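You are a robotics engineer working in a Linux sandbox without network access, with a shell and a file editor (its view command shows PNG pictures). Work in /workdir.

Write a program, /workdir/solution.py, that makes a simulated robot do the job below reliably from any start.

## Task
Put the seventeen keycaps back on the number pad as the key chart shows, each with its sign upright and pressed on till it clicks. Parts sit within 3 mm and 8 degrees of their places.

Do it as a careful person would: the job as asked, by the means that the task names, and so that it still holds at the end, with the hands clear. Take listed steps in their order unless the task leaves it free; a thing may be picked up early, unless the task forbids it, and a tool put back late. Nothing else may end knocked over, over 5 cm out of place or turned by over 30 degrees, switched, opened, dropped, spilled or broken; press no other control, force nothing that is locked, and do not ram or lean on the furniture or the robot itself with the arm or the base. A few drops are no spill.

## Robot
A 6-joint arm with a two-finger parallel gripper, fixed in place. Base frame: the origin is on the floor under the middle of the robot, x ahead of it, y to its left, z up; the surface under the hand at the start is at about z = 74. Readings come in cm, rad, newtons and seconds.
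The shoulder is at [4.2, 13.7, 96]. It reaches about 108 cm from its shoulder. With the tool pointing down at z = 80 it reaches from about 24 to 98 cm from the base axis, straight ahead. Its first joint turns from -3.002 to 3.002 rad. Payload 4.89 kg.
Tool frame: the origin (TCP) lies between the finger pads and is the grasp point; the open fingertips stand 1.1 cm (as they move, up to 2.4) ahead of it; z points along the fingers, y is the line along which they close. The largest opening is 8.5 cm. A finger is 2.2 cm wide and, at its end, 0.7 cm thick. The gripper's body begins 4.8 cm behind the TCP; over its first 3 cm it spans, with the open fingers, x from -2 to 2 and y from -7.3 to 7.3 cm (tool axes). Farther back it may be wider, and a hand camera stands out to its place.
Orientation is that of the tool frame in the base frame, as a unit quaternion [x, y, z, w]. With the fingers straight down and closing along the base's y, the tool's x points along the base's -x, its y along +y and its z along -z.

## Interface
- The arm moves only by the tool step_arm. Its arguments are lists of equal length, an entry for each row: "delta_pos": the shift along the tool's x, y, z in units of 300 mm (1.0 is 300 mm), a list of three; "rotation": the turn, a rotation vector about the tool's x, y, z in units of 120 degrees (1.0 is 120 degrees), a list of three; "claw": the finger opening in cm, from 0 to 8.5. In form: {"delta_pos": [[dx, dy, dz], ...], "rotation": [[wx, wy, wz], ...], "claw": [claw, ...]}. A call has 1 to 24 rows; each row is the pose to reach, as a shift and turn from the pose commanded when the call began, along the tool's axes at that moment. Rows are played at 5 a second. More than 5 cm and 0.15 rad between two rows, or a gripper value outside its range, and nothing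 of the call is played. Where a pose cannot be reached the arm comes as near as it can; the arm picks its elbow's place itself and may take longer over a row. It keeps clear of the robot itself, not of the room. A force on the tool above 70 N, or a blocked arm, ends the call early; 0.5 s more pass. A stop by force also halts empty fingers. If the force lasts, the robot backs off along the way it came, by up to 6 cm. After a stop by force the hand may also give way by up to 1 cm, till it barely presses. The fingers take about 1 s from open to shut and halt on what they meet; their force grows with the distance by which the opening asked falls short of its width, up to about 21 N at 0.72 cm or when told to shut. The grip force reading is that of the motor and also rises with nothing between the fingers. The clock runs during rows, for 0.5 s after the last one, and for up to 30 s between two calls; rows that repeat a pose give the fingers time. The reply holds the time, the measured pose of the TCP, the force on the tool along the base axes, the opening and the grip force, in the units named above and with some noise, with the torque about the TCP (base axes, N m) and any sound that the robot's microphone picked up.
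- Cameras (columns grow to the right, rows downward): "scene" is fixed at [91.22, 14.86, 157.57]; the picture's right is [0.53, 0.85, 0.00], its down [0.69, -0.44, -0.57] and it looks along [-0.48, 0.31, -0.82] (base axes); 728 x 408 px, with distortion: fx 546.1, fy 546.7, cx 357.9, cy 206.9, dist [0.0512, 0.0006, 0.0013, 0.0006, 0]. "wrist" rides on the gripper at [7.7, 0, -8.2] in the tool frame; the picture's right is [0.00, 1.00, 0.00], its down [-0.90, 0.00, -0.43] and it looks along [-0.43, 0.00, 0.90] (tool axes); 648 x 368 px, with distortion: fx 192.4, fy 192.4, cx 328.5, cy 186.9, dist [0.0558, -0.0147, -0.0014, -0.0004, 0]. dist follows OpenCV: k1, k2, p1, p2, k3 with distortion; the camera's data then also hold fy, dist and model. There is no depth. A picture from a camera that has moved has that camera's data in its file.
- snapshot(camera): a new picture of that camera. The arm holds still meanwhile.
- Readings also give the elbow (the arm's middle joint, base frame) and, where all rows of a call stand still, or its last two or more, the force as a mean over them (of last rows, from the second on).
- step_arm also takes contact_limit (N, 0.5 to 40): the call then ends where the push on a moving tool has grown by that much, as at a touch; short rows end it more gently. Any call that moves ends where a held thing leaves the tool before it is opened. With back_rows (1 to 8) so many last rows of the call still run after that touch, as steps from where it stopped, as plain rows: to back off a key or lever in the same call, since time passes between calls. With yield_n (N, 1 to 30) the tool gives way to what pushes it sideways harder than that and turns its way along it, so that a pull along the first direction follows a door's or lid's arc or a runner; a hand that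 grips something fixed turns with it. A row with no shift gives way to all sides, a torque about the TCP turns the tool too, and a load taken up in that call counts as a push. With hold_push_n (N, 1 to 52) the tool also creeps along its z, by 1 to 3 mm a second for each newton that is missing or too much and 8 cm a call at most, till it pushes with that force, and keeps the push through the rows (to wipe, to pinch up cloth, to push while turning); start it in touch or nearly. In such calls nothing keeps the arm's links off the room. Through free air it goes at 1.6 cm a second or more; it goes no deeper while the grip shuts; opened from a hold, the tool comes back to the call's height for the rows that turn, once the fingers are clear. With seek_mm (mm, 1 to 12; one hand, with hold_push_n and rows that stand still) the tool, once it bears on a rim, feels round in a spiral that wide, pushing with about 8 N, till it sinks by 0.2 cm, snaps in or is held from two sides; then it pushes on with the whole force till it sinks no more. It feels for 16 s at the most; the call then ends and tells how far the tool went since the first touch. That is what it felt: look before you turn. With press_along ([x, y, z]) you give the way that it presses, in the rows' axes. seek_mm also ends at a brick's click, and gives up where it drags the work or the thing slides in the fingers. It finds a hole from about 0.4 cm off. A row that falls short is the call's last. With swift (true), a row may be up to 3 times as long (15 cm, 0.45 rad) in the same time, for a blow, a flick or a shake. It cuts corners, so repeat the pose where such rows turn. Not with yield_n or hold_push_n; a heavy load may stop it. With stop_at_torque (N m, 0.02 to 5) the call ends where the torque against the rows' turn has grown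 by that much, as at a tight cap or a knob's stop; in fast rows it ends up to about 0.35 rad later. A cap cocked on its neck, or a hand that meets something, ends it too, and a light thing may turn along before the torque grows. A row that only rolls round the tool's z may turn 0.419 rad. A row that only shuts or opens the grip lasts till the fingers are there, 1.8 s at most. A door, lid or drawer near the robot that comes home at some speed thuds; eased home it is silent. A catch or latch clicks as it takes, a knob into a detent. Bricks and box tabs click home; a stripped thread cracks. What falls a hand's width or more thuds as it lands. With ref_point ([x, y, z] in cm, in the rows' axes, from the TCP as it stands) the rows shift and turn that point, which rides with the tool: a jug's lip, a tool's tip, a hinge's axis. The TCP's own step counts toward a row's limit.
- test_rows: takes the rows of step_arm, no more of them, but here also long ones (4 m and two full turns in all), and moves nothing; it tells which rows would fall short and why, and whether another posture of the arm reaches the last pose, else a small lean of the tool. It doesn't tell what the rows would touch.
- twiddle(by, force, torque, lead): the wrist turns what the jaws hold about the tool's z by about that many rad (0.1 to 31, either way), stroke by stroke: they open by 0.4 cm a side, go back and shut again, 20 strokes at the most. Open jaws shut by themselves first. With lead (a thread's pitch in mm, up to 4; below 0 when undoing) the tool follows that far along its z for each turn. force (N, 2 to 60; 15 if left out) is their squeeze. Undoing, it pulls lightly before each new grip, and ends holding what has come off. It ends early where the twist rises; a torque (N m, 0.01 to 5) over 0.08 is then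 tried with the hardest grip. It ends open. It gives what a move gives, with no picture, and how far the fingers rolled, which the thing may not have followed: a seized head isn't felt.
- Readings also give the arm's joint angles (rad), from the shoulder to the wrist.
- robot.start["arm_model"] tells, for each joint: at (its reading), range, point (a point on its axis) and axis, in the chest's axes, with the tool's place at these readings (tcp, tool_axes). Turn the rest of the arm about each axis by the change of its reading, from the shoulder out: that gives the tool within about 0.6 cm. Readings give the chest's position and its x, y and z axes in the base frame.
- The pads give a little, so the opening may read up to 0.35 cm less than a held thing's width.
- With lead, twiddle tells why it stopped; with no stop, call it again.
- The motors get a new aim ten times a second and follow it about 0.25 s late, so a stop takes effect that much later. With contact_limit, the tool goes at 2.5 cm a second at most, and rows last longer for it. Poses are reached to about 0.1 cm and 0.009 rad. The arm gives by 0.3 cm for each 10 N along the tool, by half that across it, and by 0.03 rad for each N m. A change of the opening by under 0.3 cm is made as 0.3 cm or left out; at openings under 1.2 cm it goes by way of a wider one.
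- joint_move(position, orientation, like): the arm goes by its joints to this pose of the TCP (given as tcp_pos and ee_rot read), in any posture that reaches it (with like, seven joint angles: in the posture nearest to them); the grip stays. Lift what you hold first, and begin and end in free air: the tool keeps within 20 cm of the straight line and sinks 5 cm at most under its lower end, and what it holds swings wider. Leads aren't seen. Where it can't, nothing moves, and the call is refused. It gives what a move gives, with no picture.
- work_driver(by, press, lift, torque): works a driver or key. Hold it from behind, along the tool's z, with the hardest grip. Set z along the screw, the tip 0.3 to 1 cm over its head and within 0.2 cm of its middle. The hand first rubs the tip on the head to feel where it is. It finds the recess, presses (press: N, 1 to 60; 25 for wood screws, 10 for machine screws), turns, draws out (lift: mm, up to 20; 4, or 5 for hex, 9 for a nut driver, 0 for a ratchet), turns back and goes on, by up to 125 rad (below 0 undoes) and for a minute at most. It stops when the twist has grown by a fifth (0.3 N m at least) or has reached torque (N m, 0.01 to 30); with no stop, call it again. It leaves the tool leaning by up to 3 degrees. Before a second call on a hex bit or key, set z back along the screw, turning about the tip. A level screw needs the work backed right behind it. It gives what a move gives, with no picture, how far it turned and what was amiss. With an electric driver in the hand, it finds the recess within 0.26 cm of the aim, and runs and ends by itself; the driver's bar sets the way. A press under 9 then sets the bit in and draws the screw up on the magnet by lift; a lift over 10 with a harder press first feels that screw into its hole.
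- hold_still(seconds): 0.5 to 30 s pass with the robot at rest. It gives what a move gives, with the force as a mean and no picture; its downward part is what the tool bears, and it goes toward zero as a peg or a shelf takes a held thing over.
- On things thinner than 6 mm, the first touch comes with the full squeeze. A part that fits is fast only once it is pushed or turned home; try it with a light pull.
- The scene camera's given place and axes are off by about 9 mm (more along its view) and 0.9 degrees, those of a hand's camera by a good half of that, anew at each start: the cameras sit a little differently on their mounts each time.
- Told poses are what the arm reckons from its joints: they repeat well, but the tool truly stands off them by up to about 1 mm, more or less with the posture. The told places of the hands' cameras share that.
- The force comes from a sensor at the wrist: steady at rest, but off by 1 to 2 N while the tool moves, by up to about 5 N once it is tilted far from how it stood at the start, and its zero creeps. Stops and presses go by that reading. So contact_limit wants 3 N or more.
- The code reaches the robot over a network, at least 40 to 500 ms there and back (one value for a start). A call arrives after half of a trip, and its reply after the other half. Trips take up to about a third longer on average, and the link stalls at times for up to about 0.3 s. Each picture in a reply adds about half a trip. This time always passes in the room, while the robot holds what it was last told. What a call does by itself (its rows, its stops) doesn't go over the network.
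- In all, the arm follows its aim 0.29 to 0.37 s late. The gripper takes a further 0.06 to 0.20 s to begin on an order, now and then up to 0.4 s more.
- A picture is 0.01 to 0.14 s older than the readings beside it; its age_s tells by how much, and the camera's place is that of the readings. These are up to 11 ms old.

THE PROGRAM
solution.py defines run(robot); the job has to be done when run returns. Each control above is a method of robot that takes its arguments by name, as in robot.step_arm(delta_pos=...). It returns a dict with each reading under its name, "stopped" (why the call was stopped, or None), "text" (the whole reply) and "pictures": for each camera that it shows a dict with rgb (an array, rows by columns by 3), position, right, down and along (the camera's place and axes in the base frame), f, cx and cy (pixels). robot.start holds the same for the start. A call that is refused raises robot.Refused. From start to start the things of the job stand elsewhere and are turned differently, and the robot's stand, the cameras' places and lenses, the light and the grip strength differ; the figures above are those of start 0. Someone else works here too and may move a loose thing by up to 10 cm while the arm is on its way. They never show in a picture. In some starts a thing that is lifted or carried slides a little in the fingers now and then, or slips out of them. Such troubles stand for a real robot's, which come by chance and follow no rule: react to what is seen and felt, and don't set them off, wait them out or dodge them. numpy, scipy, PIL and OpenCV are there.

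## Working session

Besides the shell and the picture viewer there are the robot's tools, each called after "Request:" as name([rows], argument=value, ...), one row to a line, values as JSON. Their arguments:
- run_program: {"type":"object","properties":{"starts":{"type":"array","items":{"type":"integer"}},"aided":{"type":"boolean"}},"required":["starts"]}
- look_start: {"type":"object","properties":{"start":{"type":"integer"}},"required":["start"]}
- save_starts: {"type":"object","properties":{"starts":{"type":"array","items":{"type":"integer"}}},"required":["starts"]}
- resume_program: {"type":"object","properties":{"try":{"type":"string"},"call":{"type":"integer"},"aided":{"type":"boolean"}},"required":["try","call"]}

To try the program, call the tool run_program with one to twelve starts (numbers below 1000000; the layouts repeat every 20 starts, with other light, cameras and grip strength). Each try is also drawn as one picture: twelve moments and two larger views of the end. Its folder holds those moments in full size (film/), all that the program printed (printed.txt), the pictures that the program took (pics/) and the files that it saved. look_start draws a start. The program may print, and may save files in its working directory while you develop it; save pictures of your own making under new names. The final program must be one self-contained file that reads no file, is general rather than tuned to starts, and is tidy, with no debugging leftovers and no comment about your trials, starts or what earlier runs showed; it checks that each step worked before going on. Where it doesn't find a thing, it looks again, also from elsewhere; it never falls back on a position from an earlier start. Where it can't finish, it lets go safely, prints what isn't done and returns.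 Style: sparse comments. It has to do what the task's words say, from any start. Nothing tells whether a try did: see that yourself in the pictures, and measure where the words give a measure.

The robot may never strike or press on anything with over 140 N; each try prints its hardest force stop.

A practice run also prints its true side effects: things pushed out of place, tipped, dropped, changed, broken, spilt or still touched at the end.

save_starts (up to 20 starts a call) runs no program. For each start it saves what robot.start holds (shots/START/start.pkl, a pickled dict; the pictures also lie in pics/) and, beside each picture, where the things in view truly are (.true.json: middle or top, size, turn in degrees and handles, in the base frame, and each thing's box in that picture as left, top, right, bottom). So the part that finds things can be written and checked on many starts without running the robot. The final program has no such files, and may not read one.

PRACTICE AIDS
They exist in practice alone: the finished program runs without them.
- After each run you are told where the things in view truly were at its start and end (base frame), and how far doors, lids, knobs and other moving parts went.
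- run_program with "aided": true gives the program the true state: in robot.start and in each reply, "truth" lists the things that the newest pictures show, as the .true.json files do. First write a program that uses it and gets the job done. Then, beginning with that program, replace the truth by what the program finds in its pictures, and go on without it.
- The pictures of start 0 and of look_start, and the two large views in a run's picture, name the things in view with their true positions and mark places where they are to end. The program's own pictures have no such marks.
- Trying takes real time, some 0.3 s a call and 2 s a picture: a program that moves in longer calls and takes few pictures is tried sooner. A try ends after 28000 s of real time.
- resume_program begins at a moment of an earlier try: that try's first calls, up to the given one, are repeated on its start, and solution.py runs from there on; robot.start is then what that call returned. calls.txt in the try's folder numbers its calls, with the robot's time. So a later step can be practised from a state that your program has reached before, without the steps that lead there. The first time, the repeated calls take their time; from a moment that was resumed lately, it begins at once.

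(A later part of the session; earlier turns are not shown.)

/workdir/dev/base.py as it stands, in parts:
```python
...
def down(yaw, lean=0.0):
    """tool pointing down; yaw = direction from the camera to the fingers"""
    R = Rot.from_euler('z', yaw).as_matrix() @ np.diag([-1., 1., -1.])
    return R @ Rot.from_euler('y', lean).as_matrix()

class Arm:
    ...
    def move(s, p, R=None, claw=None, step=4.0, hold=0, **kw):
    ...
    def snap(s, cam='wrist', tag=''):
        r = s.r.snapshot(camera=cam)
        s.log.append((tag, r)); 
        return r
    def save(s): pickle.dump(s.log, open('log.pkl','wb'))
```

```bash
cd /workdir; ls runs/002_start0 runs/002_start0/pics; cat runs/002_start0/calls.txt | cut -c1-200; head -c 1500 runs/002_start0/printed.txt; grep -o "dict_keys([^)]*)" runs/002_start0/printed.txt; grep -o "'name': '[a-z ]*'" runs/002_start0/printed.txt | sort | uniq -c
```

```text
runs/002_start0:
calls.txt
film
film.png
log.pkl
pics
printed.txt
solution.py

runs/002_start0/pics:
000_scene.json
000_scene.png
000_wrist.json
000_wrist.png
002_wrist.json
002_wrist.png
004_wrist.json
004_wrist.png
007_wrist.json
007_wrist.png
009_wrist.json
009_wrist.png
011_wrist.json
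011_wrist.png
013_wrist.json
013_wrist.png
016_wrist.json
016_wrist.png
018_wrist.json
018_wrist.png
019_scene.json
019_scene.png
1 3.4 s step_arm
2 3.5 s snapshot
3 4.6 s step_arm
4 4.7 s snapshot
5 5.9 s step_arm
6 6.0 s snapshot
7 6.9 s step_arm
8 7.0 s snapshot
9 8.5 s step_arm
10 8.6 s snapshot
11 9.8 s step_arm
12 9.9 s snapshot
13 11.4 s step_arm
14 11.5 s snapshot
15 12.6 s step_arm
16 12.7 s snapshot
17 12.8 s snapshot
dict_keys(['stopped', 'text', 't', 'tcp_pos', 'ee_rot', 'contact_force', 'moment', 'grip_width', 'grasp_force', 'joint angles', 'elbow', 'chest position', 'chest axes', 'truth', 'pictures', 'arm_model'])
[{'name': 'lock keycap', 'centre': [34.7, 49.0, 75.1], 'size': [1.8, 1.8, 1.2], 'yaw': -37.0, 'tilt': 0, 'foot_top_z': [74.5, 75.6]}, {'name': 'slash keycap', 'centre': [27.2, 49.6, 74.9], 'size': [1.8, 1.8, 1.2], 'yaw': 119.0, 'tilt': 15, 'foot_top_z': [74.0, 75.7]}, {'name': 'star keycap', 'centre': [73.4, 51.0, 74.6], 'size': [1.8, 1.8, 1.2], 'yaw': -139.0, 'tilt': 0, 'foot_top_z': [74.0, 75.1]}, {'name': 'minus keycap', 'centre': [39.6, 49.4, 75.1], 'size': [1.8, 1.8, 1.2], 'yaw': 114.0, 'tilt': 0, 'foot_top_z': [74.5, 75.6]}, {'name': 'seven keycap', 'centre': [19.4, 47.3, 74.6], 'size': [1.8, 1.8, 1.2], 'yaw': 26.0, 'tilt': 0, 'foot_top_z': [74.0, 75.1]}, {'name': 'eight keycap', 'centre': [64.4, 58.3, 75.1], 'size': [1.8, 1.8, 1.2], 'yaw': 178.0, 'tilt': 0, 'foot_top_z': [74.5, 75.6]}, {'name': 'nine keycap', 'centre': [36.2, 54.6, 75.1], 'size': [1.8, 1.8, 1.2], 'yaw': 94.0, 'tilt': 0, 'foot_top_z': [74.5, 75.6]}, {'name': 'four keycap', 'centre': [80.2, 52.1, 74.6], 'size': [1.8, 1.8, 1.2], 'yaw': -118.0, 'tilt': 0, 'foot_top_z': [74.0, 75.1]}, {'name': 'five keycap', 'centre': [35.8, 44.8, 75.1], 'size': [1.8, 1.8, 1.2], 'yaw': -2.0, 'tilt':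 0, 'foot_top_z': [74.5, 75.6]}, {'name': 'six keycap', 'centre': [68.1, 48.0, 75.1], 'size': [1.8, 1.8, 1.2], 'yaw': -33.0, 'tdict_keys(['stopped', 'text', 't', 'tcp_pos', 'ee_rot', 'contact_force', 'moment', 'grip_width', 'grasp_force', 'joint angles', 'elbow', 'chest position', 'chest axes', 'truth', 'pictures', 'arm_model'])
dict_keys(['stopped', 'text', 't', 'tcp_pos', 'ee_rot', 'contact_force', 'moment', 'grip_width', 'grasp_force', 'joint angles', 'elbow', "joints allow a turn about the tool's z of", 'chest position', 'chest axes', 'truth', 'pictures'])
dict_keys([])
dict_keys(['stopped', 'text', 'taken', 'truth', 'pictures'])
      2 'name': 'eight keycap'
      2 'name': 'enter keycap'
      2 'name': 'five keycap'
      2 'name': 'four keycap'
      2 'name': 'lock keycap'
      2 'name': 'minus keycap'
      2 'name': 'nine keycap'
      2 'name': 'one keycap'
      2 'name': 'plus keycap'
      2 'name': 'seven keycap'
      2 'name': 'six keycap'
      2 'name': 'slash keycap'
      2 'name': 'star keycap'
      2 'name': 'three keycap'
      2 'name': 'two keycap'
      2 'name': 'zero keycap'
```

View /workdir/runs/002_start0/film.png

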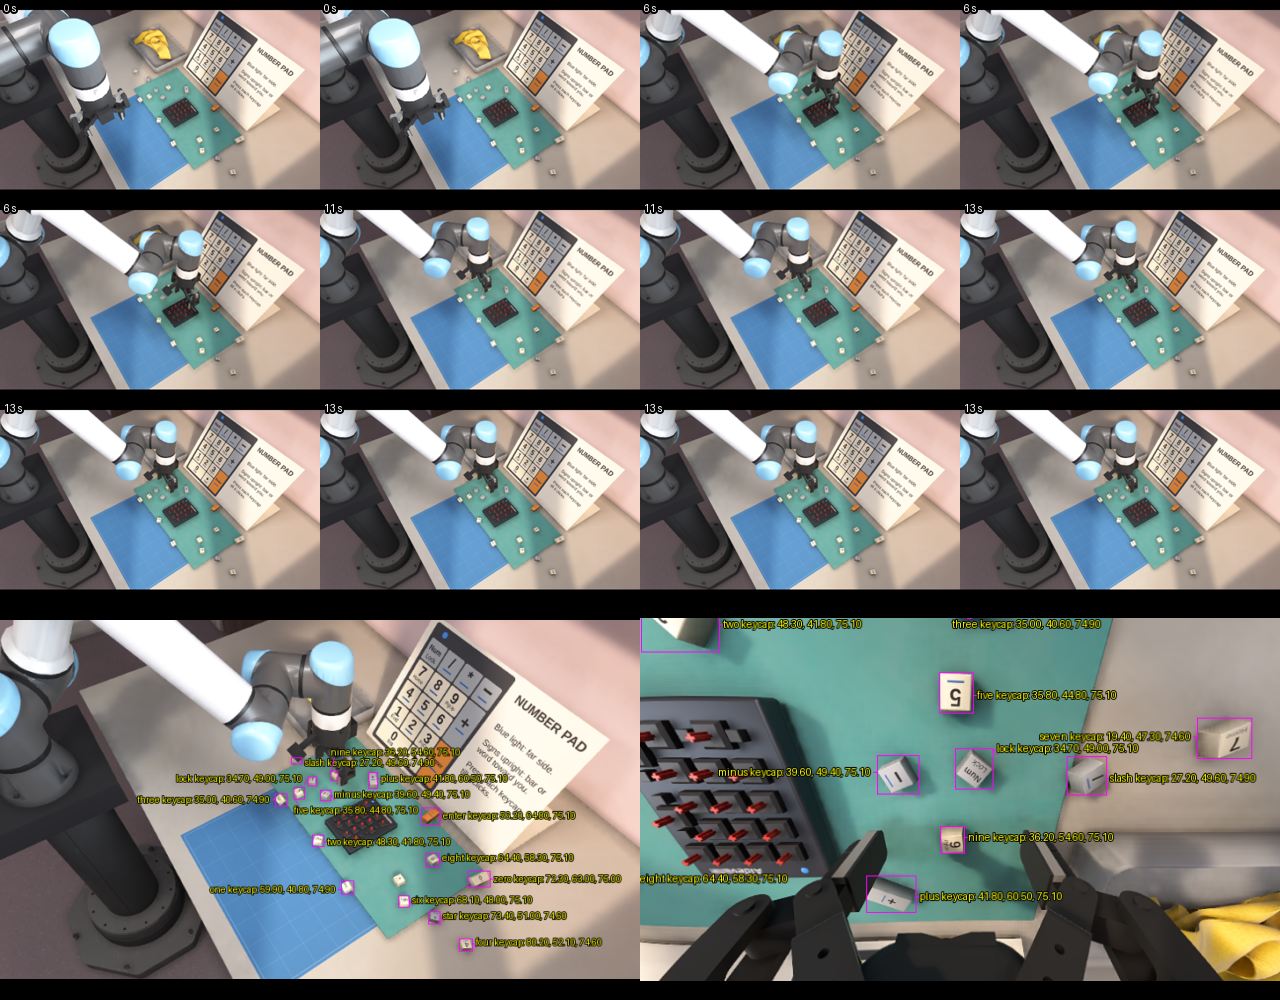

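```bash
cd /workdir; python3 -c "
import cv2, numpy as np
R='runs/002_start0/pics/'
ims=[cv2.imread(R+f'{i:03d}_wrist.png') for i in (2,4,9,11,13,18)]
cv2.imwrite('v/a.png',np.vstack([np.hstack(ims[i:i+2]) for i in (0,2,4)]))
cv2.imwrite('v/b.png',cv2.resize(ims[2][20:300,180:460],None,fx=4,fy=4,interpolation=cv2.INTER_CUBIC))
cv2.imwrite('v/c.png',cv2.resize(ims[5][30:310,200:500],None,fx=4,fy=4,interpolation=cv2.INTER_CUBIC))
"; cat runs/002_start0/pics/018_wrist.json; grep -A8 "taken" runs/002_start0/printed.txt | cut -c1-400 | head -20
```

```text
{"position": [35.94, 45.18, 86.67], "right": [-1.0, 0.0012, -0.0004], "down": [0.0009, 0.9025, 0.4307], "along": [0.001, 0.4307, -0.9025], "f": 192.4, "cx": 328.5, "cy": 186.9, "fy": 192.4, "dist": [0.0558, -0.0147, -0.0014, -0.0004, 0], "model": "radial", "age_s": 0.017}dict_keys(['stopped', 'text', 'taken', 'truth', 'pictures']) taken
[{'name': 'lock keycap', 'centre': [34.7, 49.0, 75.1], 'size': [1.8, 1.8, 1.2], 'yaw': -37.0, 'tilt': 0, 'foot_top_z': [74.5, 75.6]}, {'name': 'slash keycap', 'centre': [27.2, 49.6, 74.9], 'size': [1.8, 1.8, 1.2], 'yaw': 119.0, 'tilt': 15, 'foot_top_z': [74.0, 75.7]}, {'name': 'star keycap', 'centre': [73.4, 51.0, 74.6], 'size': [1.8, 1.8, 1.2], 'yaw': -139.0, 'tilt': 0, 'foot_top_z': [74.0, 75.1]
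t: 4.6
tcp_pos: [49.04, 52.98, 87.99]
ee_rot: [-0.706, 0.708, -0.002, 0.001]
contact_force: [-0.2, 0.1, 0.3]
moment: [-0.03, -0.03, -0.01]
grip_width: 8.52
grasp_force: 0.0
```

View /workdir/v/a.png

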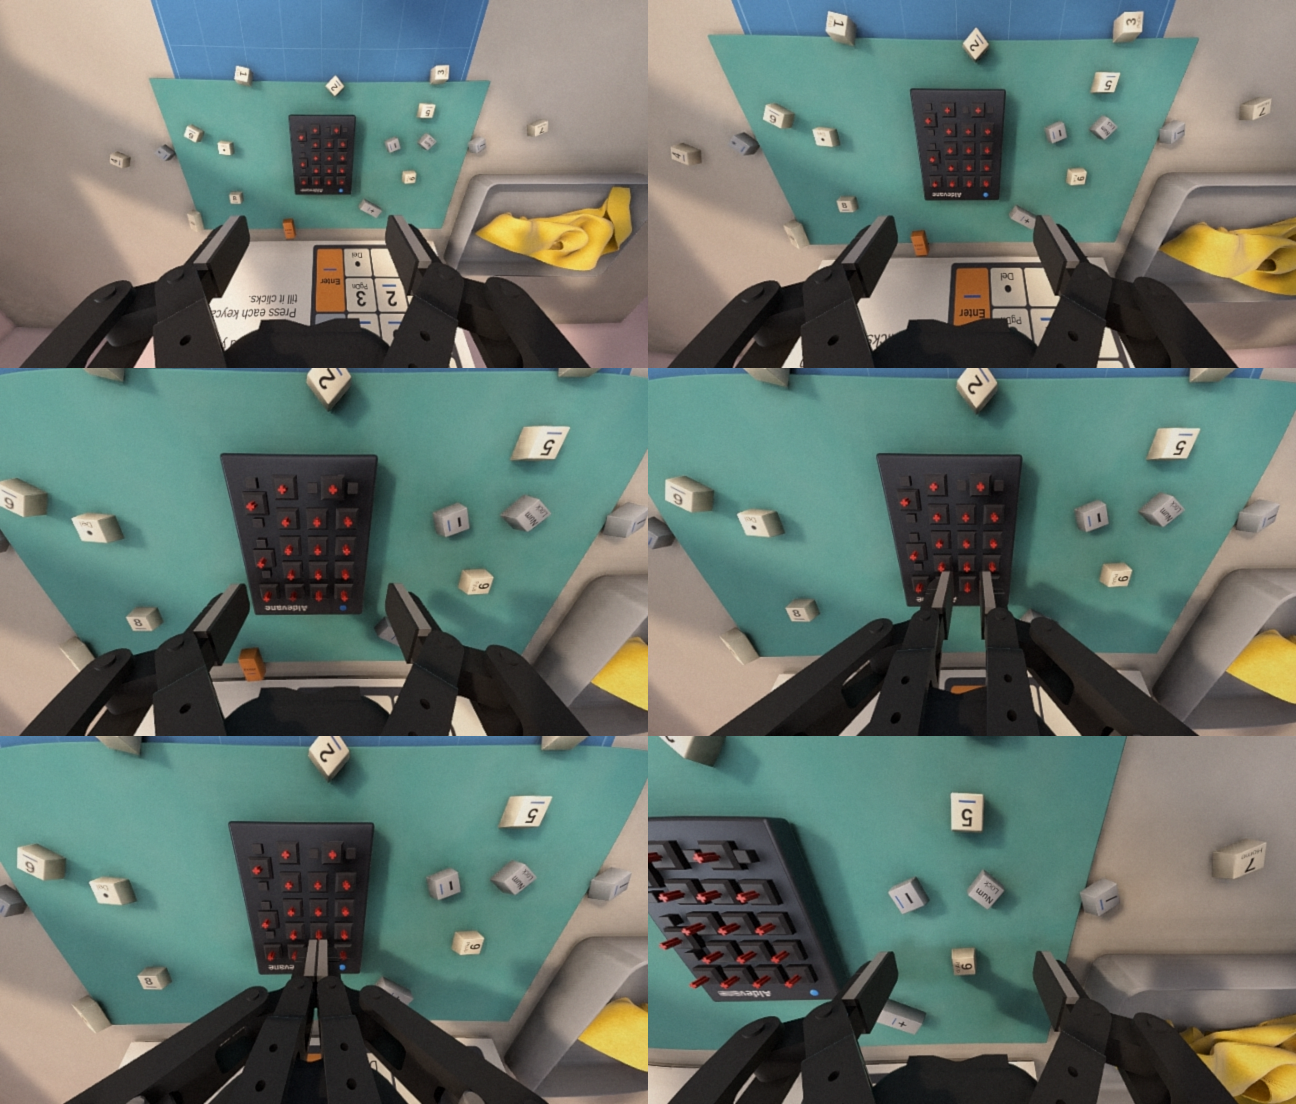

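View /workdir/v/b.png

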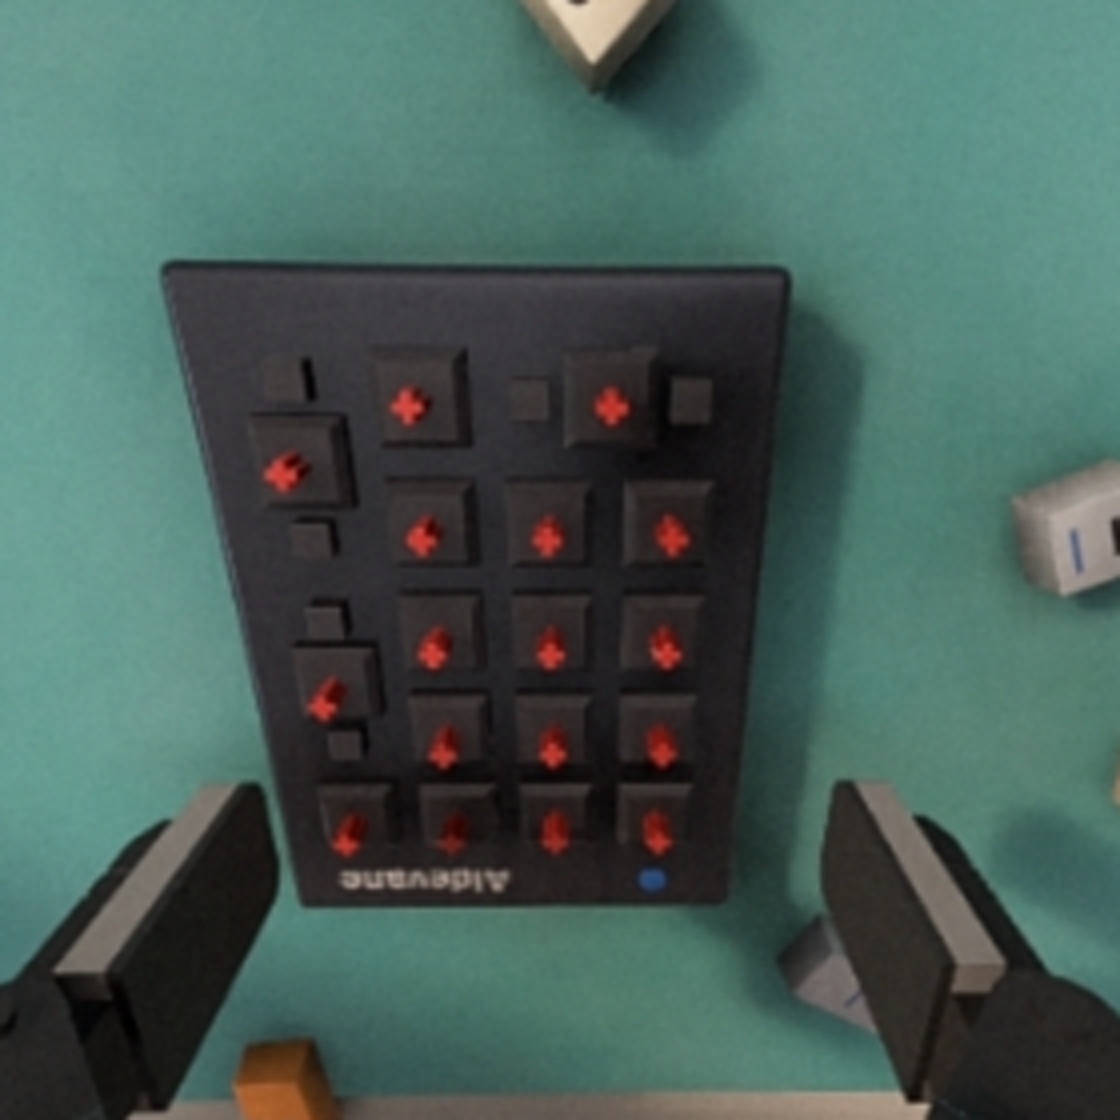

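View /workdir/v/c.png

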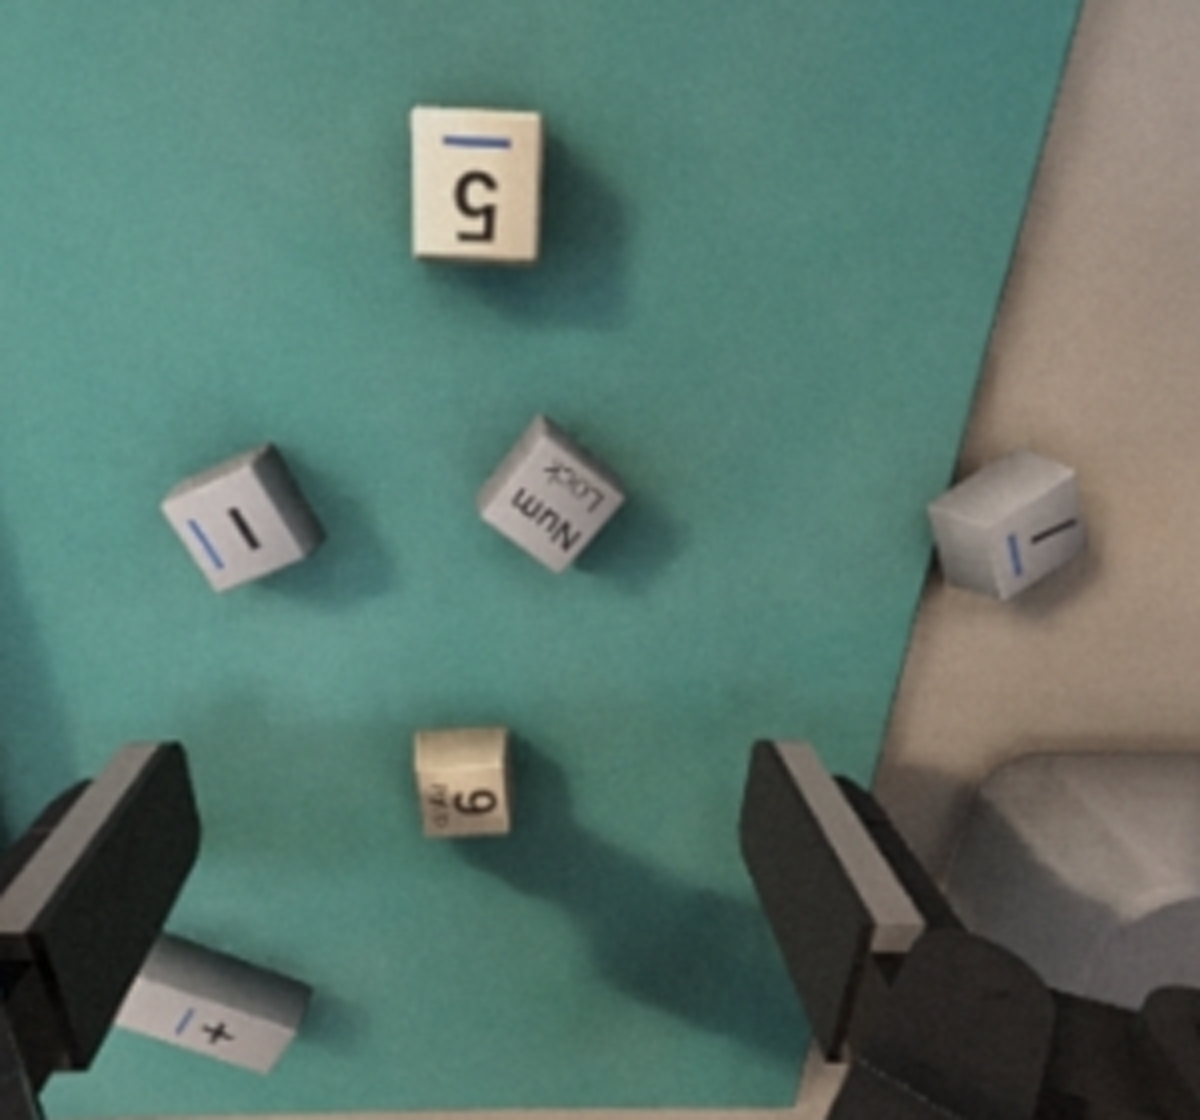

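```bash
cd /workdir; cat > dev/cam.py <<'EOF'
import numpy as np, cv2, pickle, json
class Cam:
    def __init__(s,p):
        s.p=np.array(p['position'],float); s.R=np.array([p['right'],p['down'],p['along']],float).T
        u,_,v=np.linalg.svd(s.R); s.R=u@v
        s.K=np.array([[p['f'],0,p['cx']],[0,p['fy'],p['cy']],[0,0,1]]); s.d=np.array(p['dist'],float); s.rgb=p.get('rgb')
    def ray(s,uv):
        x=cv2.undistortPoints(np.array(uv,float).reshape(-1,1,2),s.K,s.d).reshape(-1,2)
        return np.c_[x,np.ones(len(x))]@s.R.T
    def at(s,uv,z):
        r=s.ray(uv); return s.p+r*((z-s.p[2])/r[:,2])[:,None]
    def proj(s,P):
        q=(np.array(P,float).reshape(-1,3)-s.p)@s.R
        return cv2.projectPoints(q,np.zeros(3),np.zeros(3),s.K,s.d)[0].reshape(-1,2)
EOF
python3 -c "
import sys; sys.path.insert(0,'dev')
from cam import *
np.set_printoptions(precision=2,suppress=True)
d=pickle.load(open('shots/0/start.pkl','rb')); c=Cam(d['pictures']['scene'])
f=lambda x,y:(280+(x-1)/3,(y-1)/3)
print('chart feet',c.at([f(411,385),f(846,825),f(1074,677)],74))
for z in (90,92,94,96,98,100,102): print(z,c.at([f(1240,408)],z))
print('mat',c.at([f(75,540),f(368,394),f(812,858),f(485,1086)],74.5))
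print('pad',c.at([f(268,683),f(430,598),f(518,697),f(352,790)],76))
for z in (77,78): print('tray',c.at([f(37,190),f(235,100),f(440,295),f(225,400)],z))
print('tray foot',c.at([f(228,430)],74))
"
cat dev/base.py > solution.py; cat >> solution.py <<'EOF'

def run(robot):
    a = Arm(robot)
    c=np.array([50.,53.])
    a.move([50,50,95], down(np.pi/2))
    for dy in (0,45,90,-45,-90):
        yaw=np.pi/2+np.radians(dy); u=np.array([np.cos(yaw),np.sin(yaw)])
        for off,z in ((6,80.5),(2,81),(4,85)):
            r=a.move([*(c+u*off),z], down(yaw)); a.snap(tag=r)
    a.save()
EOF
```

```text
chart feet [[31.38 66.95 74.  ]
 [72.18 67.9  74.  ]
 [71.99 86.48 74.  ]]
90 [[68.27 93.69 90.  ]]
92 [[68.95 91.36 92.  ]]
94 [[69.63 89.03 94.  ]]
96 [[70.31 86.69 96.  ]]
98 [[70.99 84.36 98.  ]]
100 [[ 71.67  82.03 100.  ]]
102 [[ 72.35  79.69 102.  ]]
mat [[31.21 40.56 74.5 ]
 [30.85 63.66 74.5 ]
 [72.81 64.52 74.5 ]
 [73.51 41.21 74.5 ]]
pad [[47.74 44.57 76.  ]
 [47.83 56.34 76.  ]
 [56.38 56.47 76.  ]
 [56.32 44.69 76.  ]]
tray [[ 3.19 53.18 77.  ]
 [ 2.23 70.92 77.  ]
 [27.71 71.72 77.  ]
 [28.05 53.88 77.  ]]
tray [[ 4.29 52.7  78.  ]
 [ 3.33 70.23 78.  ]
 [28.5  71.02 78.  ]
 [28.84 53.4  78.  ]]
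tray foot [[28.13 54.06 74.  ]]
```

Request:
run_program(starts=[0], aided=true)

```text
start 0: the program ran to its end; ended at 28 s after 31 calls; force stops 0; side effects: none; picture: runs/003_start0/film.png
truly, at the start (base frame, cm): lock keycap middle [34.7, 49.0, 75.1], turned -37.0 degrees; slash keycap middle [27.2, 49.6, 74.9], turned 119.0 degrees; star keycap middle [73.4, 51.0, 74.6], turned -139.0 degrees; minus keycap middle [39.6, 49.4, 75.1], turned 114.0 degrees; seven keycap middle [19.4, 47.3, 74.6], turned 26.0 degrees; eight keycap middle [64.4, 58.3, 75.1], turned 178.0 degrees; nine keycap middle [36.2, 54.6, 75.1], turned 94.0 degrees; four keycap middle [80.2, 52.1, 74.6], turned -118.0 degrees; five keycap middle [35.8, 44.8, 75.1], turned -2.0 degrees; six keycap middle [68.1, 48.0, 75.1], turned -33.0 degrees; one keycap middle [59.9, 40.8, 74.9], turned 77.0 degrees; two keycap middle [48.3, 41.8, 75.1], turned -47.0 degrees; three keycap middle [35.0, 40.6, 74.9], turned -89.0 degrees; plus keycap middle [41.8, 60.5, 75.1], turned 59.0 degrees; enter keycap middle [56.2, 64.8, 75.1], turned -174.0 degrees; zero keycap middle [72.3, 63.0, 75.0], turned 84.0 degrees
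truly, at the end (base frame, cm): star keycap middle [73.4, 51.0, 74.6], turned -139.0 degrees; minus keycap middle [39.6, 49.4, 75.1], turned 114.0 degrees; eight keycap middle [64.4, 58.3, 75.1], turned 178.0 degrees; nine keycap middle [36.2, 54.6, 75.1], turned 94.0 degrees; four keycap middle [80.2, 52.1, 74.6], turned -118.0 degrees; six keycap middle [68.1, 48.0, 75.1], turned -33.0 degrees; one keycap middle [59.9, 40.8, 74.9], turned 77.0 degrees; two keycap middle [48.3, 41.8, 75.1], turned -47.0 degrees; three keycap middle [35.0, 40.6, 74.9], turned -89.0 degrees; plus keycap middle [41.8, 60.5, 75.1], turned 59.0 degrees; enter keycap middle [56.2, 64.8, 75.1], turned -174.0 degrees; zero keycap middle [72.3, 63.0, 75.0], turned 84.0 degrees; dot keycap middle [64.2, 50.0, 75.1], turned -5.0 degrees; number pad middle [50.0, 51.3, 75.9], turned 0.0 degrees; teal kit board middle [50.0, 53.3, 74.2], turned 0.0 degrees; key chart middle [50.0, 77.8, 87.3], turned 0.0 degrees
```

```bash
cd /workdir; cat > dev/ba1.py <<'EOF'
import sys; sys.path.insert(0,'dev')
from cam import *
from scipy.optimize import least_squares
from scipy.spatial.transform import Rotation as Rot
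np.set_printoptions(precision=3,suppress=True,linewidth=150)
L=pickle.load(open('runs/003_start0/log.pkl','rb'))+pickle.load(open('runs/002_start0/log.pkl','rb'))
seen={}
for tag,r in L:
    for t in r['truth']: seen[t['name']]=t
for k,t in seen.items():
    if 'keycap' not in k or 'dot' in k: print(t)
print(L[0][1]['taken'] if not isinstance(L[0][1]['taken'],dict) else L[0][1]['taken'].keys())
ims=[r['pictures']['wrist']['rgb'][:,:,::-1] for t,r in L[:15]]
cv2.imwrite('v/a.png',np.vstack([np.hstack([im[:260,160:500] for im in ims[i::3]]) for i in range(3)]))
EOF
python3 dev/ba1.py
```

```text
(no output)
```

View /workdir/v/a.png

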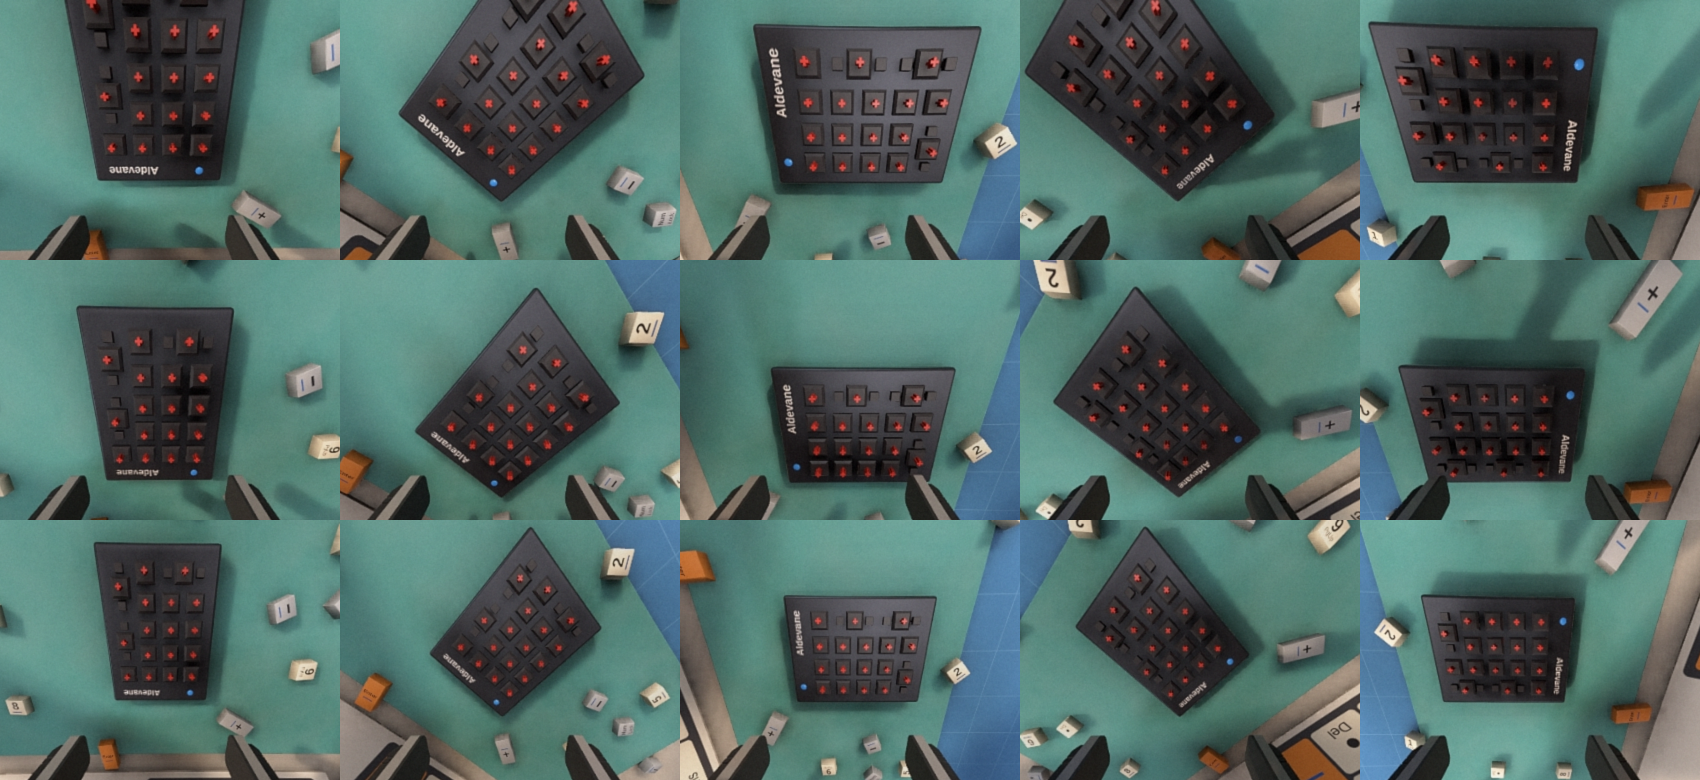

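```bash
cd /workdir; cat > dev/ba1.py <<'EOF'
import sys; sys.path.insert(0,'dev')
from cam import *
from scipy.optimize import least_squares
from scipy.spatial.transform import Rotation as Rot
np.set_printoptions(precision=3,suppress=True,linewidth=150)
L=pickle.load(open('runs/003_start0/log.pkl','rb'))
G=np.array([(0,0),(1,0),(2,0),(3,0),(0,1),(1,1),(2,1),(3,1.5),(0,2),(1,2),(2,2),(0,3),(1,3),(2,3),(3,3.5),(.5,4),(2,4)],float)
G=np.c_[G[:,0]-1.5,2-G[:,1]]
def blobs(rgb):
    f=rgb.astype(np.float32); r=f[...,0]-np.maximum(f[...,1],f[...,2])
    s=cv2.GaussianBlur(r,(0,0),1.5)
    mx=(s==cv2.dilate(s,np.ones((9,9))))&(s>15)
    out=[]
    for y,x in zip(*np.nonzero(mx)):
        if y<9 or x<9 or y>358 or x>638: continue
        w=r[y-8:y+9,x-8:x+9]; w=np.clip(w-0.5*w.max(),0,None)
        yy,xx=np.mgrid[-8:9,-8:9]
        out.append((x+(w*xx).sum()/w.sum(),y+(w*yy).sum()/w.sum()))
    return np.array(out)
obs=[]
for tag,r in L:
    c=Cam(r['pictures']['wrist']); b=blobs(c.rgb)
    R=Rot.from_quat(tag['ee_rot']).as_matrix(); p=np.array(tag['tcp_pos'])
    print('told',R.T@(c.p-p), Rot.from_matrix(R.T@c.R).as_rotvec(), p)
    P=np.c_[G*1.905+[50,50.9],np.full(17,77.)]
    uv=c.proj(P)
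    D=np.linalg.norm(uv[:,None]-b[None],axis=2); j=D.argmin(1); ok=D.min(1)<12
    obs.append((c,np.nonzero(ok)[0],b[j[ok]]))
def res(x,free=None):
    cs,sn=np.cos(x[9]),np.sin(x[9]); P=np.c_[(G*x[10:12])@np.array([[cs,sn],[-sn,cs]])+x[6:8],np.full(17,x[8])]
    if len(x)>12: P[:,2]+=G@x[12:14]
    out=[]
    for c,i,uv in obs:
        R=c.R@Rot.from_rotvec(x[3:6]).as_matrix(); p=c.p+c.R@x[:3]
        q=(P[i]-p)@R
        out.append((cv2.projectPoints(q,np.zeros(3),np.zeros(3),c.K,c.d)[0].reshape(-1,2)-uv))
    return out
for x0 in ([0,0,0,0,0,0,50,50.9,77,0,1.9,1.9],[0,0,0,0,0,0,50,50.9,77,0,1.9,1.9,0,0]):
    s=least_squares(lambda x:np.concatenate(res(x)).ravel(),x0,loss='soft_l1',f_scale=0.5)
    print(s.x, np.sqrt(np.mean(s.fun**2)), np.median(abs(s.fun)))
    J=s.jac; print('sd',np.sqrt(np.diag(np.linalg.inv(J.T@J)))*0.3)
for o in res(s.x): print(len(o),o.mean(0),o.std(0))
EOF
python3 dev/ba1.py
python3 -c "
import cv2, numpy as np
ims=[cv2.imread(f'shots/{i}/pics/000_wrist.png')[200:300,200:450] for i in range(20)]
cv2.imwrite('v/a.png',np.vstack([np.hstack(ims[i:i+5]) for i in range(0,20,5)]))"
```

```text
told [ 7.816  0.039 -8.186] [-0.35  -0.352  1.543] [50.03 58.99 80.46]
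told [ 7.8    0.038 -8.19 ] [-0.347 -0.35   1.542] [49.95 54.98 81.04]
told [ 7.805  0.036 -8.177] [-0.351 -0.35   1.542] [49.99 57.01 84.99]
told [ 7.722  0.113 -8.19 ] [-0.348 -0.352  1.543] [45.77 57.26 80.47]
told [ 7.778  0.139 -8.1  ] [-0.348 -0.353  1.543] [48.57 54.39 81.03]
told [ 7.716  0.112 -8.166] [-0.349 -0.353  1.542] [47.17 55.81 85.02]
told [ 7.66   0.105 -8.19 ] [-0.347 -0.349  1.545] [44.05 52.99 80.45]
told [ 7.614  0.101 -8.215] [-0.345 -0.349  1.542] [48.06 52.99 80.96]
told [ 7.607  0.115 -8.235] [-0.348 -0.349  1.542] [46.03 53.01 84.95]
told [ 7.792 -0.039 -8.2  ] [-0.35  -0.35   1.544] [54.25 57.25 80.48]
told [ 7.77  -0.052 -8.204] [-0.35  -0.349  1.543] [51.39 54.38 81.01]
told [ 7.821 -0.053 -8.19 ] [-0.349 -0.35   1.543] [52.8  55.82 85.03]
told [ 7.75  -0.135 -8.194] [-0.35  -0.349  1.543] [55.99 53.01 80.48]
told [ 7.777 -0.149 -8.224] [-0.352 -0.349  1.543] [52.02 52.97 80.99]
told [ 7.677 -0.049 -8.245] [-0.351 -0.348  1.544] [53.95 52.89 84.96]Traceback (most recent call last):
  File "/workdir/dev/ba1.py", line 39, in <module>
    s=least_squares(lambda x:np.concatenate(res(x)).ravel(),x0,loss='soft_l1',f_scale=0.5)
    return func(*args, **kwargs)
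    vector_fun = VectorFunction(
        fun_wrapped,
    ...<6 lines>...
        workers=workers
    )
    self._update_fun()
    ~~~~~~~~~~~~~~~~^^
    self.f = self.fun_wrapped(xp_copy(self.x))
             ~~~~~~~~~~~~~~~~^^^^^^^^^^^^^^^^^
    return np.atleast_1d(self.fun(x))
                         ~~~~~~~~^^^
    return self.f(x, *self.args, **self.kwargs)
           ~~~~~~^^^^^^^^^^^^^^^^^^^^^^^^^^^^^^
  File "/workdir/dev/ba1.py", line 39, in <lambda>
    s=least_squares(lambda x:np.concatenate(res(x)).ravel(),x0,loss='soft_l1',f_scale=0.5)
                                            ~~~^^^
  File "/workdir/dev/ba1.py", line 36, in res
    out.append((cv2.projectPoints(q,np.zeros(3),np.zeros(3),c.K,c.d)[0].reshape(-1,2)-uv))
                ^^^^^^^^^^^^^^^^^^^^^^^^^^^^^^^^^^^^^^^^^^^^^^^^^^^^^^^^^^^^^^^
AttributeError: 'NoneType' object has no attribute 'reshape'
```

View /workdir/v/a.png

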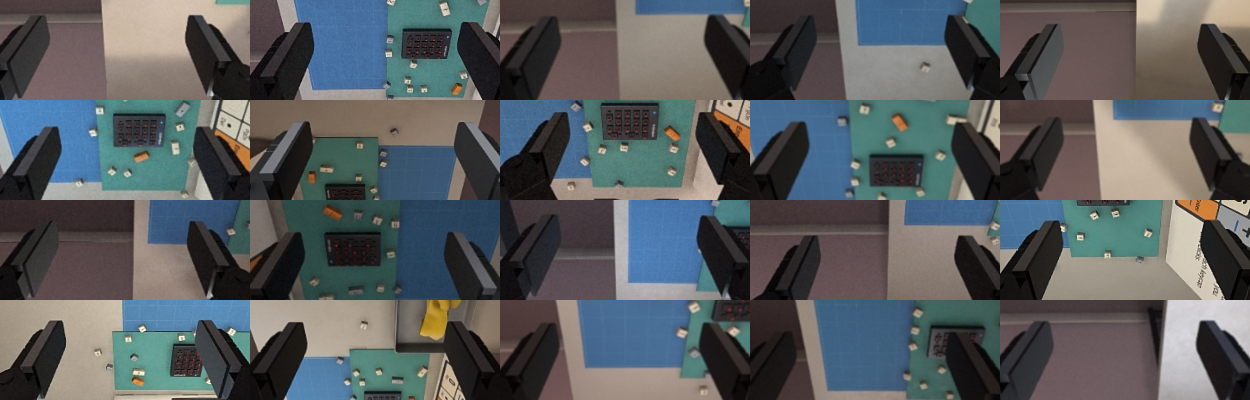

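```bash
cd /workdir; python3 - <<'EOF'
s=open('dev/ba1.py').read()
s=s.replace("""    print('told',R.T@(c.p-p), Rot.from_matrix(R.T@c.R).as_rotvec(), p)
""","")
s=s.replace("""    P=np.c_[G*1.905+[50,50.9],np.full(17,77.)]
    uv=c.proj(P)
    D=np.linalg.norm(uv[:,None]-b[None],axis=2); j=D.argmin(1); ok=D.min(1)<12
    obs.append((c,np.nonzero(ok)[0],b[j[ok]]))
""","""    Q=c.at(b,77.)[:,:2]; best=None
    for sc in np.arange(1.7,2.3,0.03):
      for dx in np.arange(-1.2,1.2,.1):
        for dy in np.arange(-1.2,1.2,.1):
            D=np.linalg.norm((G*sc+[50+dx,50.9+dy])[:,None]-Q[None],axis=2); e=np.minimum(D.min(1),.5).sum()
            if best is None or e<best[0]: best=(e,sc,dx,dy,D)
    D=best[4]; print(np.array(best[:4]))
    j=D.argmin(1); ok=D.min(1)<.5
    obs.append((c,np.nonzero(ok)[0],b[j[ok]]))
""")
open('dev/ba1.py','w').write(s)
EOF
python3 dev/ba1.py
```

```text
[ 2.037  1.85   0.7   -0.5  ]
[ 0.805  1.85   0.7   -0.6  ]
[ 0.759  1.85   0.7   -0.6  ]
[1.447 1.85  0.7   0.1  ]
[0.872 1.85  0.9   0.   ]
[0.526 1.85  0.8   0.1  ]
[0.957 1.85  0.4   0.5  ]
[0.636 1.85  0.5   0.6  ]
[0.581 1.85  0.4   0.6  ]
[ 1.438  1.88   0.2   -0.9  ]
[ 0.788  1.88   0.2   -1.   ]
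[ 0.386  1.88   0.2   -1.   ]
[ 0.812  1.88  -0.4   -0.8  ]
[ 0.813  1.88  -0.5   -0.9  ]
[ 0.301  1.88  -0.4   -0.9  ]
[ 0.481  0.678 -0.78  -0.005  0.018  0.    49.995 50.703 77.682 -0.     1.906  1.909] 0.3080192455283406 0.19021930051363256
sd [0.01  0.345 0.729 0.001 0.001 0.001 0.003 0.003 0.801 0.001 0.002 0.002]
[ 0.489  0.841 -1.111 -0.004  0.017 -0.    49.993 50.706 78.044  0.     1.907  1.909  0.022 -0.02 ] 0.28490906002906297 0.18554604724235446
sd [0.01  0.343 0.724 0.001 0.001 0.001 0.003 0.003 0.797 0.001 0.002 0.002 0.005 0.004]
14 [ 0.165 -0.391] [0.119 0.136]
17 [-0.165  0.194] [0.113 0.157]
17 [-0.123  0.183] [0.115 0.116]
15 [-0.187 -0.33 ] [0.164 0.139]
17 [-0.017  0.388] [0.237 0.187]
17 [ 0.047 -0.163] [0.137 0.227]
17 [-0.022  0.144] [0.083 0.11 ]
17 [0.094 0.33 ] [0.228 0.203]
17 [ 0.075 -0.052] [0.133 0.158]
15 [-0.058  0.042] [0.082 0.155]
17 [ 0.036 -0.36 ] [0.134 0.102]
17 [-0.042  0.27 ] [0.069 0.113]
17 [0.292 0.384] [0.268 0.28 ]
17 [ 0.211 -0.338] [0.189 0.192]
17 [-0.322 -0.432] [0.082 0.098]
```

```bash
cd /workdir; cat >> dev/base.py <<'EOF'

def brief(r, tag=''):
    extra=[l for l in r['text'].split('\n') if not l.startswith(('t:','tcp_pos','ee_rot','contact_force','moment','grip_w','grasp_f','joint','elbow','chest','mean force'))]
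    print(tag, r['t'], r['tcp_pos'], r.get('mean force', r['contact_force']), r['grip_width'], r['grasp_force'], extra if extra else '')
def tr(r,name):
    return [t for t in r['truth'] if t['name'].startswith(name)]
EOF
cat dev/base.py > solution.py; cat >> solution.py <<'EOF'

def run(robot):
    a = Arm(robot)
    Y=np.pi/2
    a.move([42,45,90], down(Y), claw=1.7)
    brief(a.move([42,45,78],hold=3))
    brief(a.move([42,45,76],contact_limit=3,step=0.1),'touch')
    brief(robot.hold_still(seconds=0.5))
    a.move([42,45,80],claw=3.0)
    c=np.array([35.8,44.8])+[0.05,0.11]
    a.move([*c,80],down(Y-np.radians(2)),hold=2)
    brief(a.move([*c,77.55],hold=2)); a.snap()
    brief(a.move([*c,77.55],claw=0,hold=5),'grip'); a.snap()
    brief(a.move([*c,82],hold=1),'lift'); r=a.snap(); print(tr(r,'five'))
    s=np.array([50-0.9525,50.7])+[0.05,0.11]
    brief(a.move([*s,82],down(Y),hold=2)); r=a.snap(); print(tr(r,'five'))
    brief(a.move([*s,80.6],hold=2)); r=a.snap(); print(tr(r,'five'))
    for z in np.arange(80.5,78.0,-0.1):
        r=a.move([*s,z],hold=2); brief(r,'%.2f'%z)
        if abs(r['contact_force'][2])>35 or r['stopped']: break
    r=a.snap(); print(tr(r,'five'))
    brief(a.move(a.cp,claw=2.6,hold=4),'open')
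    brief(a.move([*s,83]),'up'); r=a.snap(); print(tr(r,'five'))
    a.snap('scene')
    a.save()
EOF
```

```text
(no output)
```

Request:
run_program(starts=[0], aided=true)

```text
start 0: the program ran to its end; ended at 56 s after 46 calls; force stops 0; side effects: none; picture: runs/004_start0/film.png
truly, at the start (base frame, cm): lock keycap middle [34.7, 49.0, 75.1], turned -37.0 degrees; slash keycap middle [27.2, 49.6, 74.9], turned 119.0 degrees; star keycap middle [73.4, 51.0, 74.6], turned -139.0 degrees; minus keycap middle [39.6, 49.4, 75.1], turned 114.0 degrees; seven keycap middle [19.4, 47.3, 74.6], turned 26.0 degrees; eight keycap middle [64.4, 58.3, 75.1], turned 178.0 degrees; nine keycap middle [36.2, 54.6, 75.1], turned 94.0 degrees; four keycap middle [80.2, 52.1, 74.6], turned -118.0 degrees; five keycap middle [35.8, 44.8, 75.1], turned -2.0 degrees; six keycap middle [68.1, 48.0, 75.1], turned -33.0 degrees; one keycap middle [59.9, 40.8, 74.9], turned 77.0 degrees; two keycap middle [48.3, 41.8, 75.1], turned -47.0 degrees; three keycap middle [35.0, 40.6, 74.9], turned -89.0 degrees; plus keycap middle [41.8, 60.5, 75.1], turned 59.0 degrees; enter keycap middle [56.2, 64.8, 75.1], turned -174.0 degrees; zero keycap middle [72.3, 63.0, 75.0], turned 84.0 degrees
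truly, at the end (base frame, cm): lock keycap middle [34.7, 49.0, 75.1], turned -37.0 degrees; slash keycap middle [27.2, 49.6, 74.9], turned 120.0 degrees; star keycap middle [73.4, 51.0, 74.6], turned -139.0 degrees; minus keycap middle [39.1, 57.0, 75.1], turned 109.0 degrees; seven keycap middle [19.4, 47.3, 74.6], turned 26.0 degrees; eight keycap middle [64.4, 58.3, 75.1], turned 178.0 degrees; nine keycap middle [36.2, 54.6, 75.1], turned 94.0 degrees; four keycap middle [80.2, 52.1, 74.6], turned -118.0 degrees; five keycap middle [39.1, 46.2, 75.1], turned -2.0 degrees; six keycap middle [68.1, 48.0, 75.1], turned -33.0 degrees; one keycap middle [59.9, 40.8, 74.9], turned 77.0 degrees; two keycap middle [48.3, 41.8, 75.1], turned -47.0 degrees; three keycap middle [35.0, 40.6, 74.8], turned -89.0 degrees; plus keycap middle [41.8, 60.5, 75.1], turned 59.0 degrees; enter keycap middle [56.2, 64.8, 75.1], turned -174.0 degrees; zero keycap middle [72.3, 63.0, 75.0], turned 84.0 degrees
tool; the commanded pose is now the measured one
 18.5 [46.32, 49.58, 82.03] [-0.3, 0.3, -0.1] 0.0 17.0 ['stopped in row 4: the held thing left the tool; the commanded pose is now the measured one']
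[{'name': 'five keycap', 'centre': [39.0, 46.2, 75.1], 'size': [1.8, 1.8, 1.2], 'yaw': -2.0, 'tilt': 0, 'foot_top_z': [74.5, 75.6]}]
 20.0 [49.04, 50.85, 80.6] [0.12, 0.18, 0.0] 0.0 17.4 
[{'name': 'five keycap', 'centre': [39.0, 46.2, 75.1], 'size': [1.8, 1.8, 1.2], 'yaw': -2.0, 'tilt': 0, 'foot_top_z': [74.5, 75.6]}]
80.50 21.4 [49.05, 50.85, 80.51] [-0.43, -0.18, 0.05] 0.0 16.7 
80.40 22.6 [49.02, 50.83, 80.41] [-0.49, -0.15, 0.25] 0.0 16.9 
80.30 23.9 [49.07, 50.83, 80.32] [-0.49, -0.12, 0.21] 0.0 16.6 
80.20 25.2 [49.04, 50.84, 80.2] [-0.37, -0.01, 0.38] 0.0 17.0 
80.10 26.4 [49.05, 50.84, 80.12] [-0.34, 0.0, 0.54] 0.0 16.3 
80.00 27.7 [49.03, 50.82, 80.02] [-0.49, 0.16, 0.55] 0.0 17.4 
79.90 29.0 [49.04, 50.84, 79.92] [-0.56, -0.03, 0.47] 0.0 16.8 
79.80 30.2 [49.04, 50.84, 79.83] [-0.38, 0.09, 0.41] 0.0 16.8 
79.70 31.5 [49.04, 50.84, 79.71] [-0.36, 0.1, 0.21] 0.0 16.9 
79.60 32.8 [49.04, 50.83, 79.65] [-0.32, -0.08, 0.88] 0.0 10.5 
79.50 34.0 [49.04, 50.83, 79.65] [-0.56, -0.28, 2.78] 0.0 10.9 
79.40 35.3 [49.04, 50.83, 79.65] [-1.01, -0.67, 4.95] 0.0 11.6 
79.30 36.5 [49.05, 50.83, 79.65] [-1.48, -1.06, 7.2] 0.0 10.4 
79.20 37.8 [49.05, 50.83, 79.65] [-2.0, -1.48, 9.44] 0.0 10.5 
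79.10 39.1 [49.05, 50.84, 79.65] [-2.51, -1.9, 11.67] 0.0 11.2 
79.00 40.4 [49.05, 50.84, 79.65] [-2.98, -2.28, 13.88] 0.0 10.9 
78.90 41.6 [49.05, 50.84, 79.65] [-3.45, -2.71, 16.07] 0.0 11.0 
78.80 42.9 [49.06, 50.84, 79.64] [-3.95, -3.12, 18.27] 0.0 10.8 
78.70 44.1 [49.06, 50.85, 79.64] [-4.43, -3.61, 20.49] 0.0 11.2 
78.60 45.4 [49.06, 50.85, 79.64] [-4.91, -4.0, 22.69] 0.0 10.7 
78.50 46.6 [49.07, 50.85, 79.64] [-5.38, -4.4, 24.88] 0.0 11.0 
78.40 47.9 [49.07, 50.86, 79.64] [-5.88, -4.79, 27.08] 0.0 11.4 
78.30 49.2 [49.08, 50.86, 79.64] [-6.37, -5.23, 29.3] 0.0 11.2 
78.20 50.5 [49.09, 50.87, 79.64] [-6.84, -5.58, 31.49] 0.0 11.1 
78.10 51.7 [49.09, 50.87, 79.63] [-5.95, -3.65, 32.78] 0.0 11.1 
[{'name': 'five keycap', 'centre': [39.1, 46.2, 75.1], 'size': [1.8, 1.8, 1.2], 'yaw': -2.0, 'tilt': 0, 'foot_top_z': [74.5, 75.6]}]
open 55.0 [49.15, 50.93, 79.63] [-0.32, 0.14, 0.33] 2.6 0.1 
up 56.0 [49.03, 50.75, 83.0] [0.2, 0.2, -0.3] 2.6 0.0 
[{'name': 'five keycap', 'centre': [39.1, 46.2, 75.1], 'size': [1.8, 1.8, 1.2], 'yaw': -2.0, 'tilt': 0, 'foot_top_z': [74.5, 75.6]}]
```

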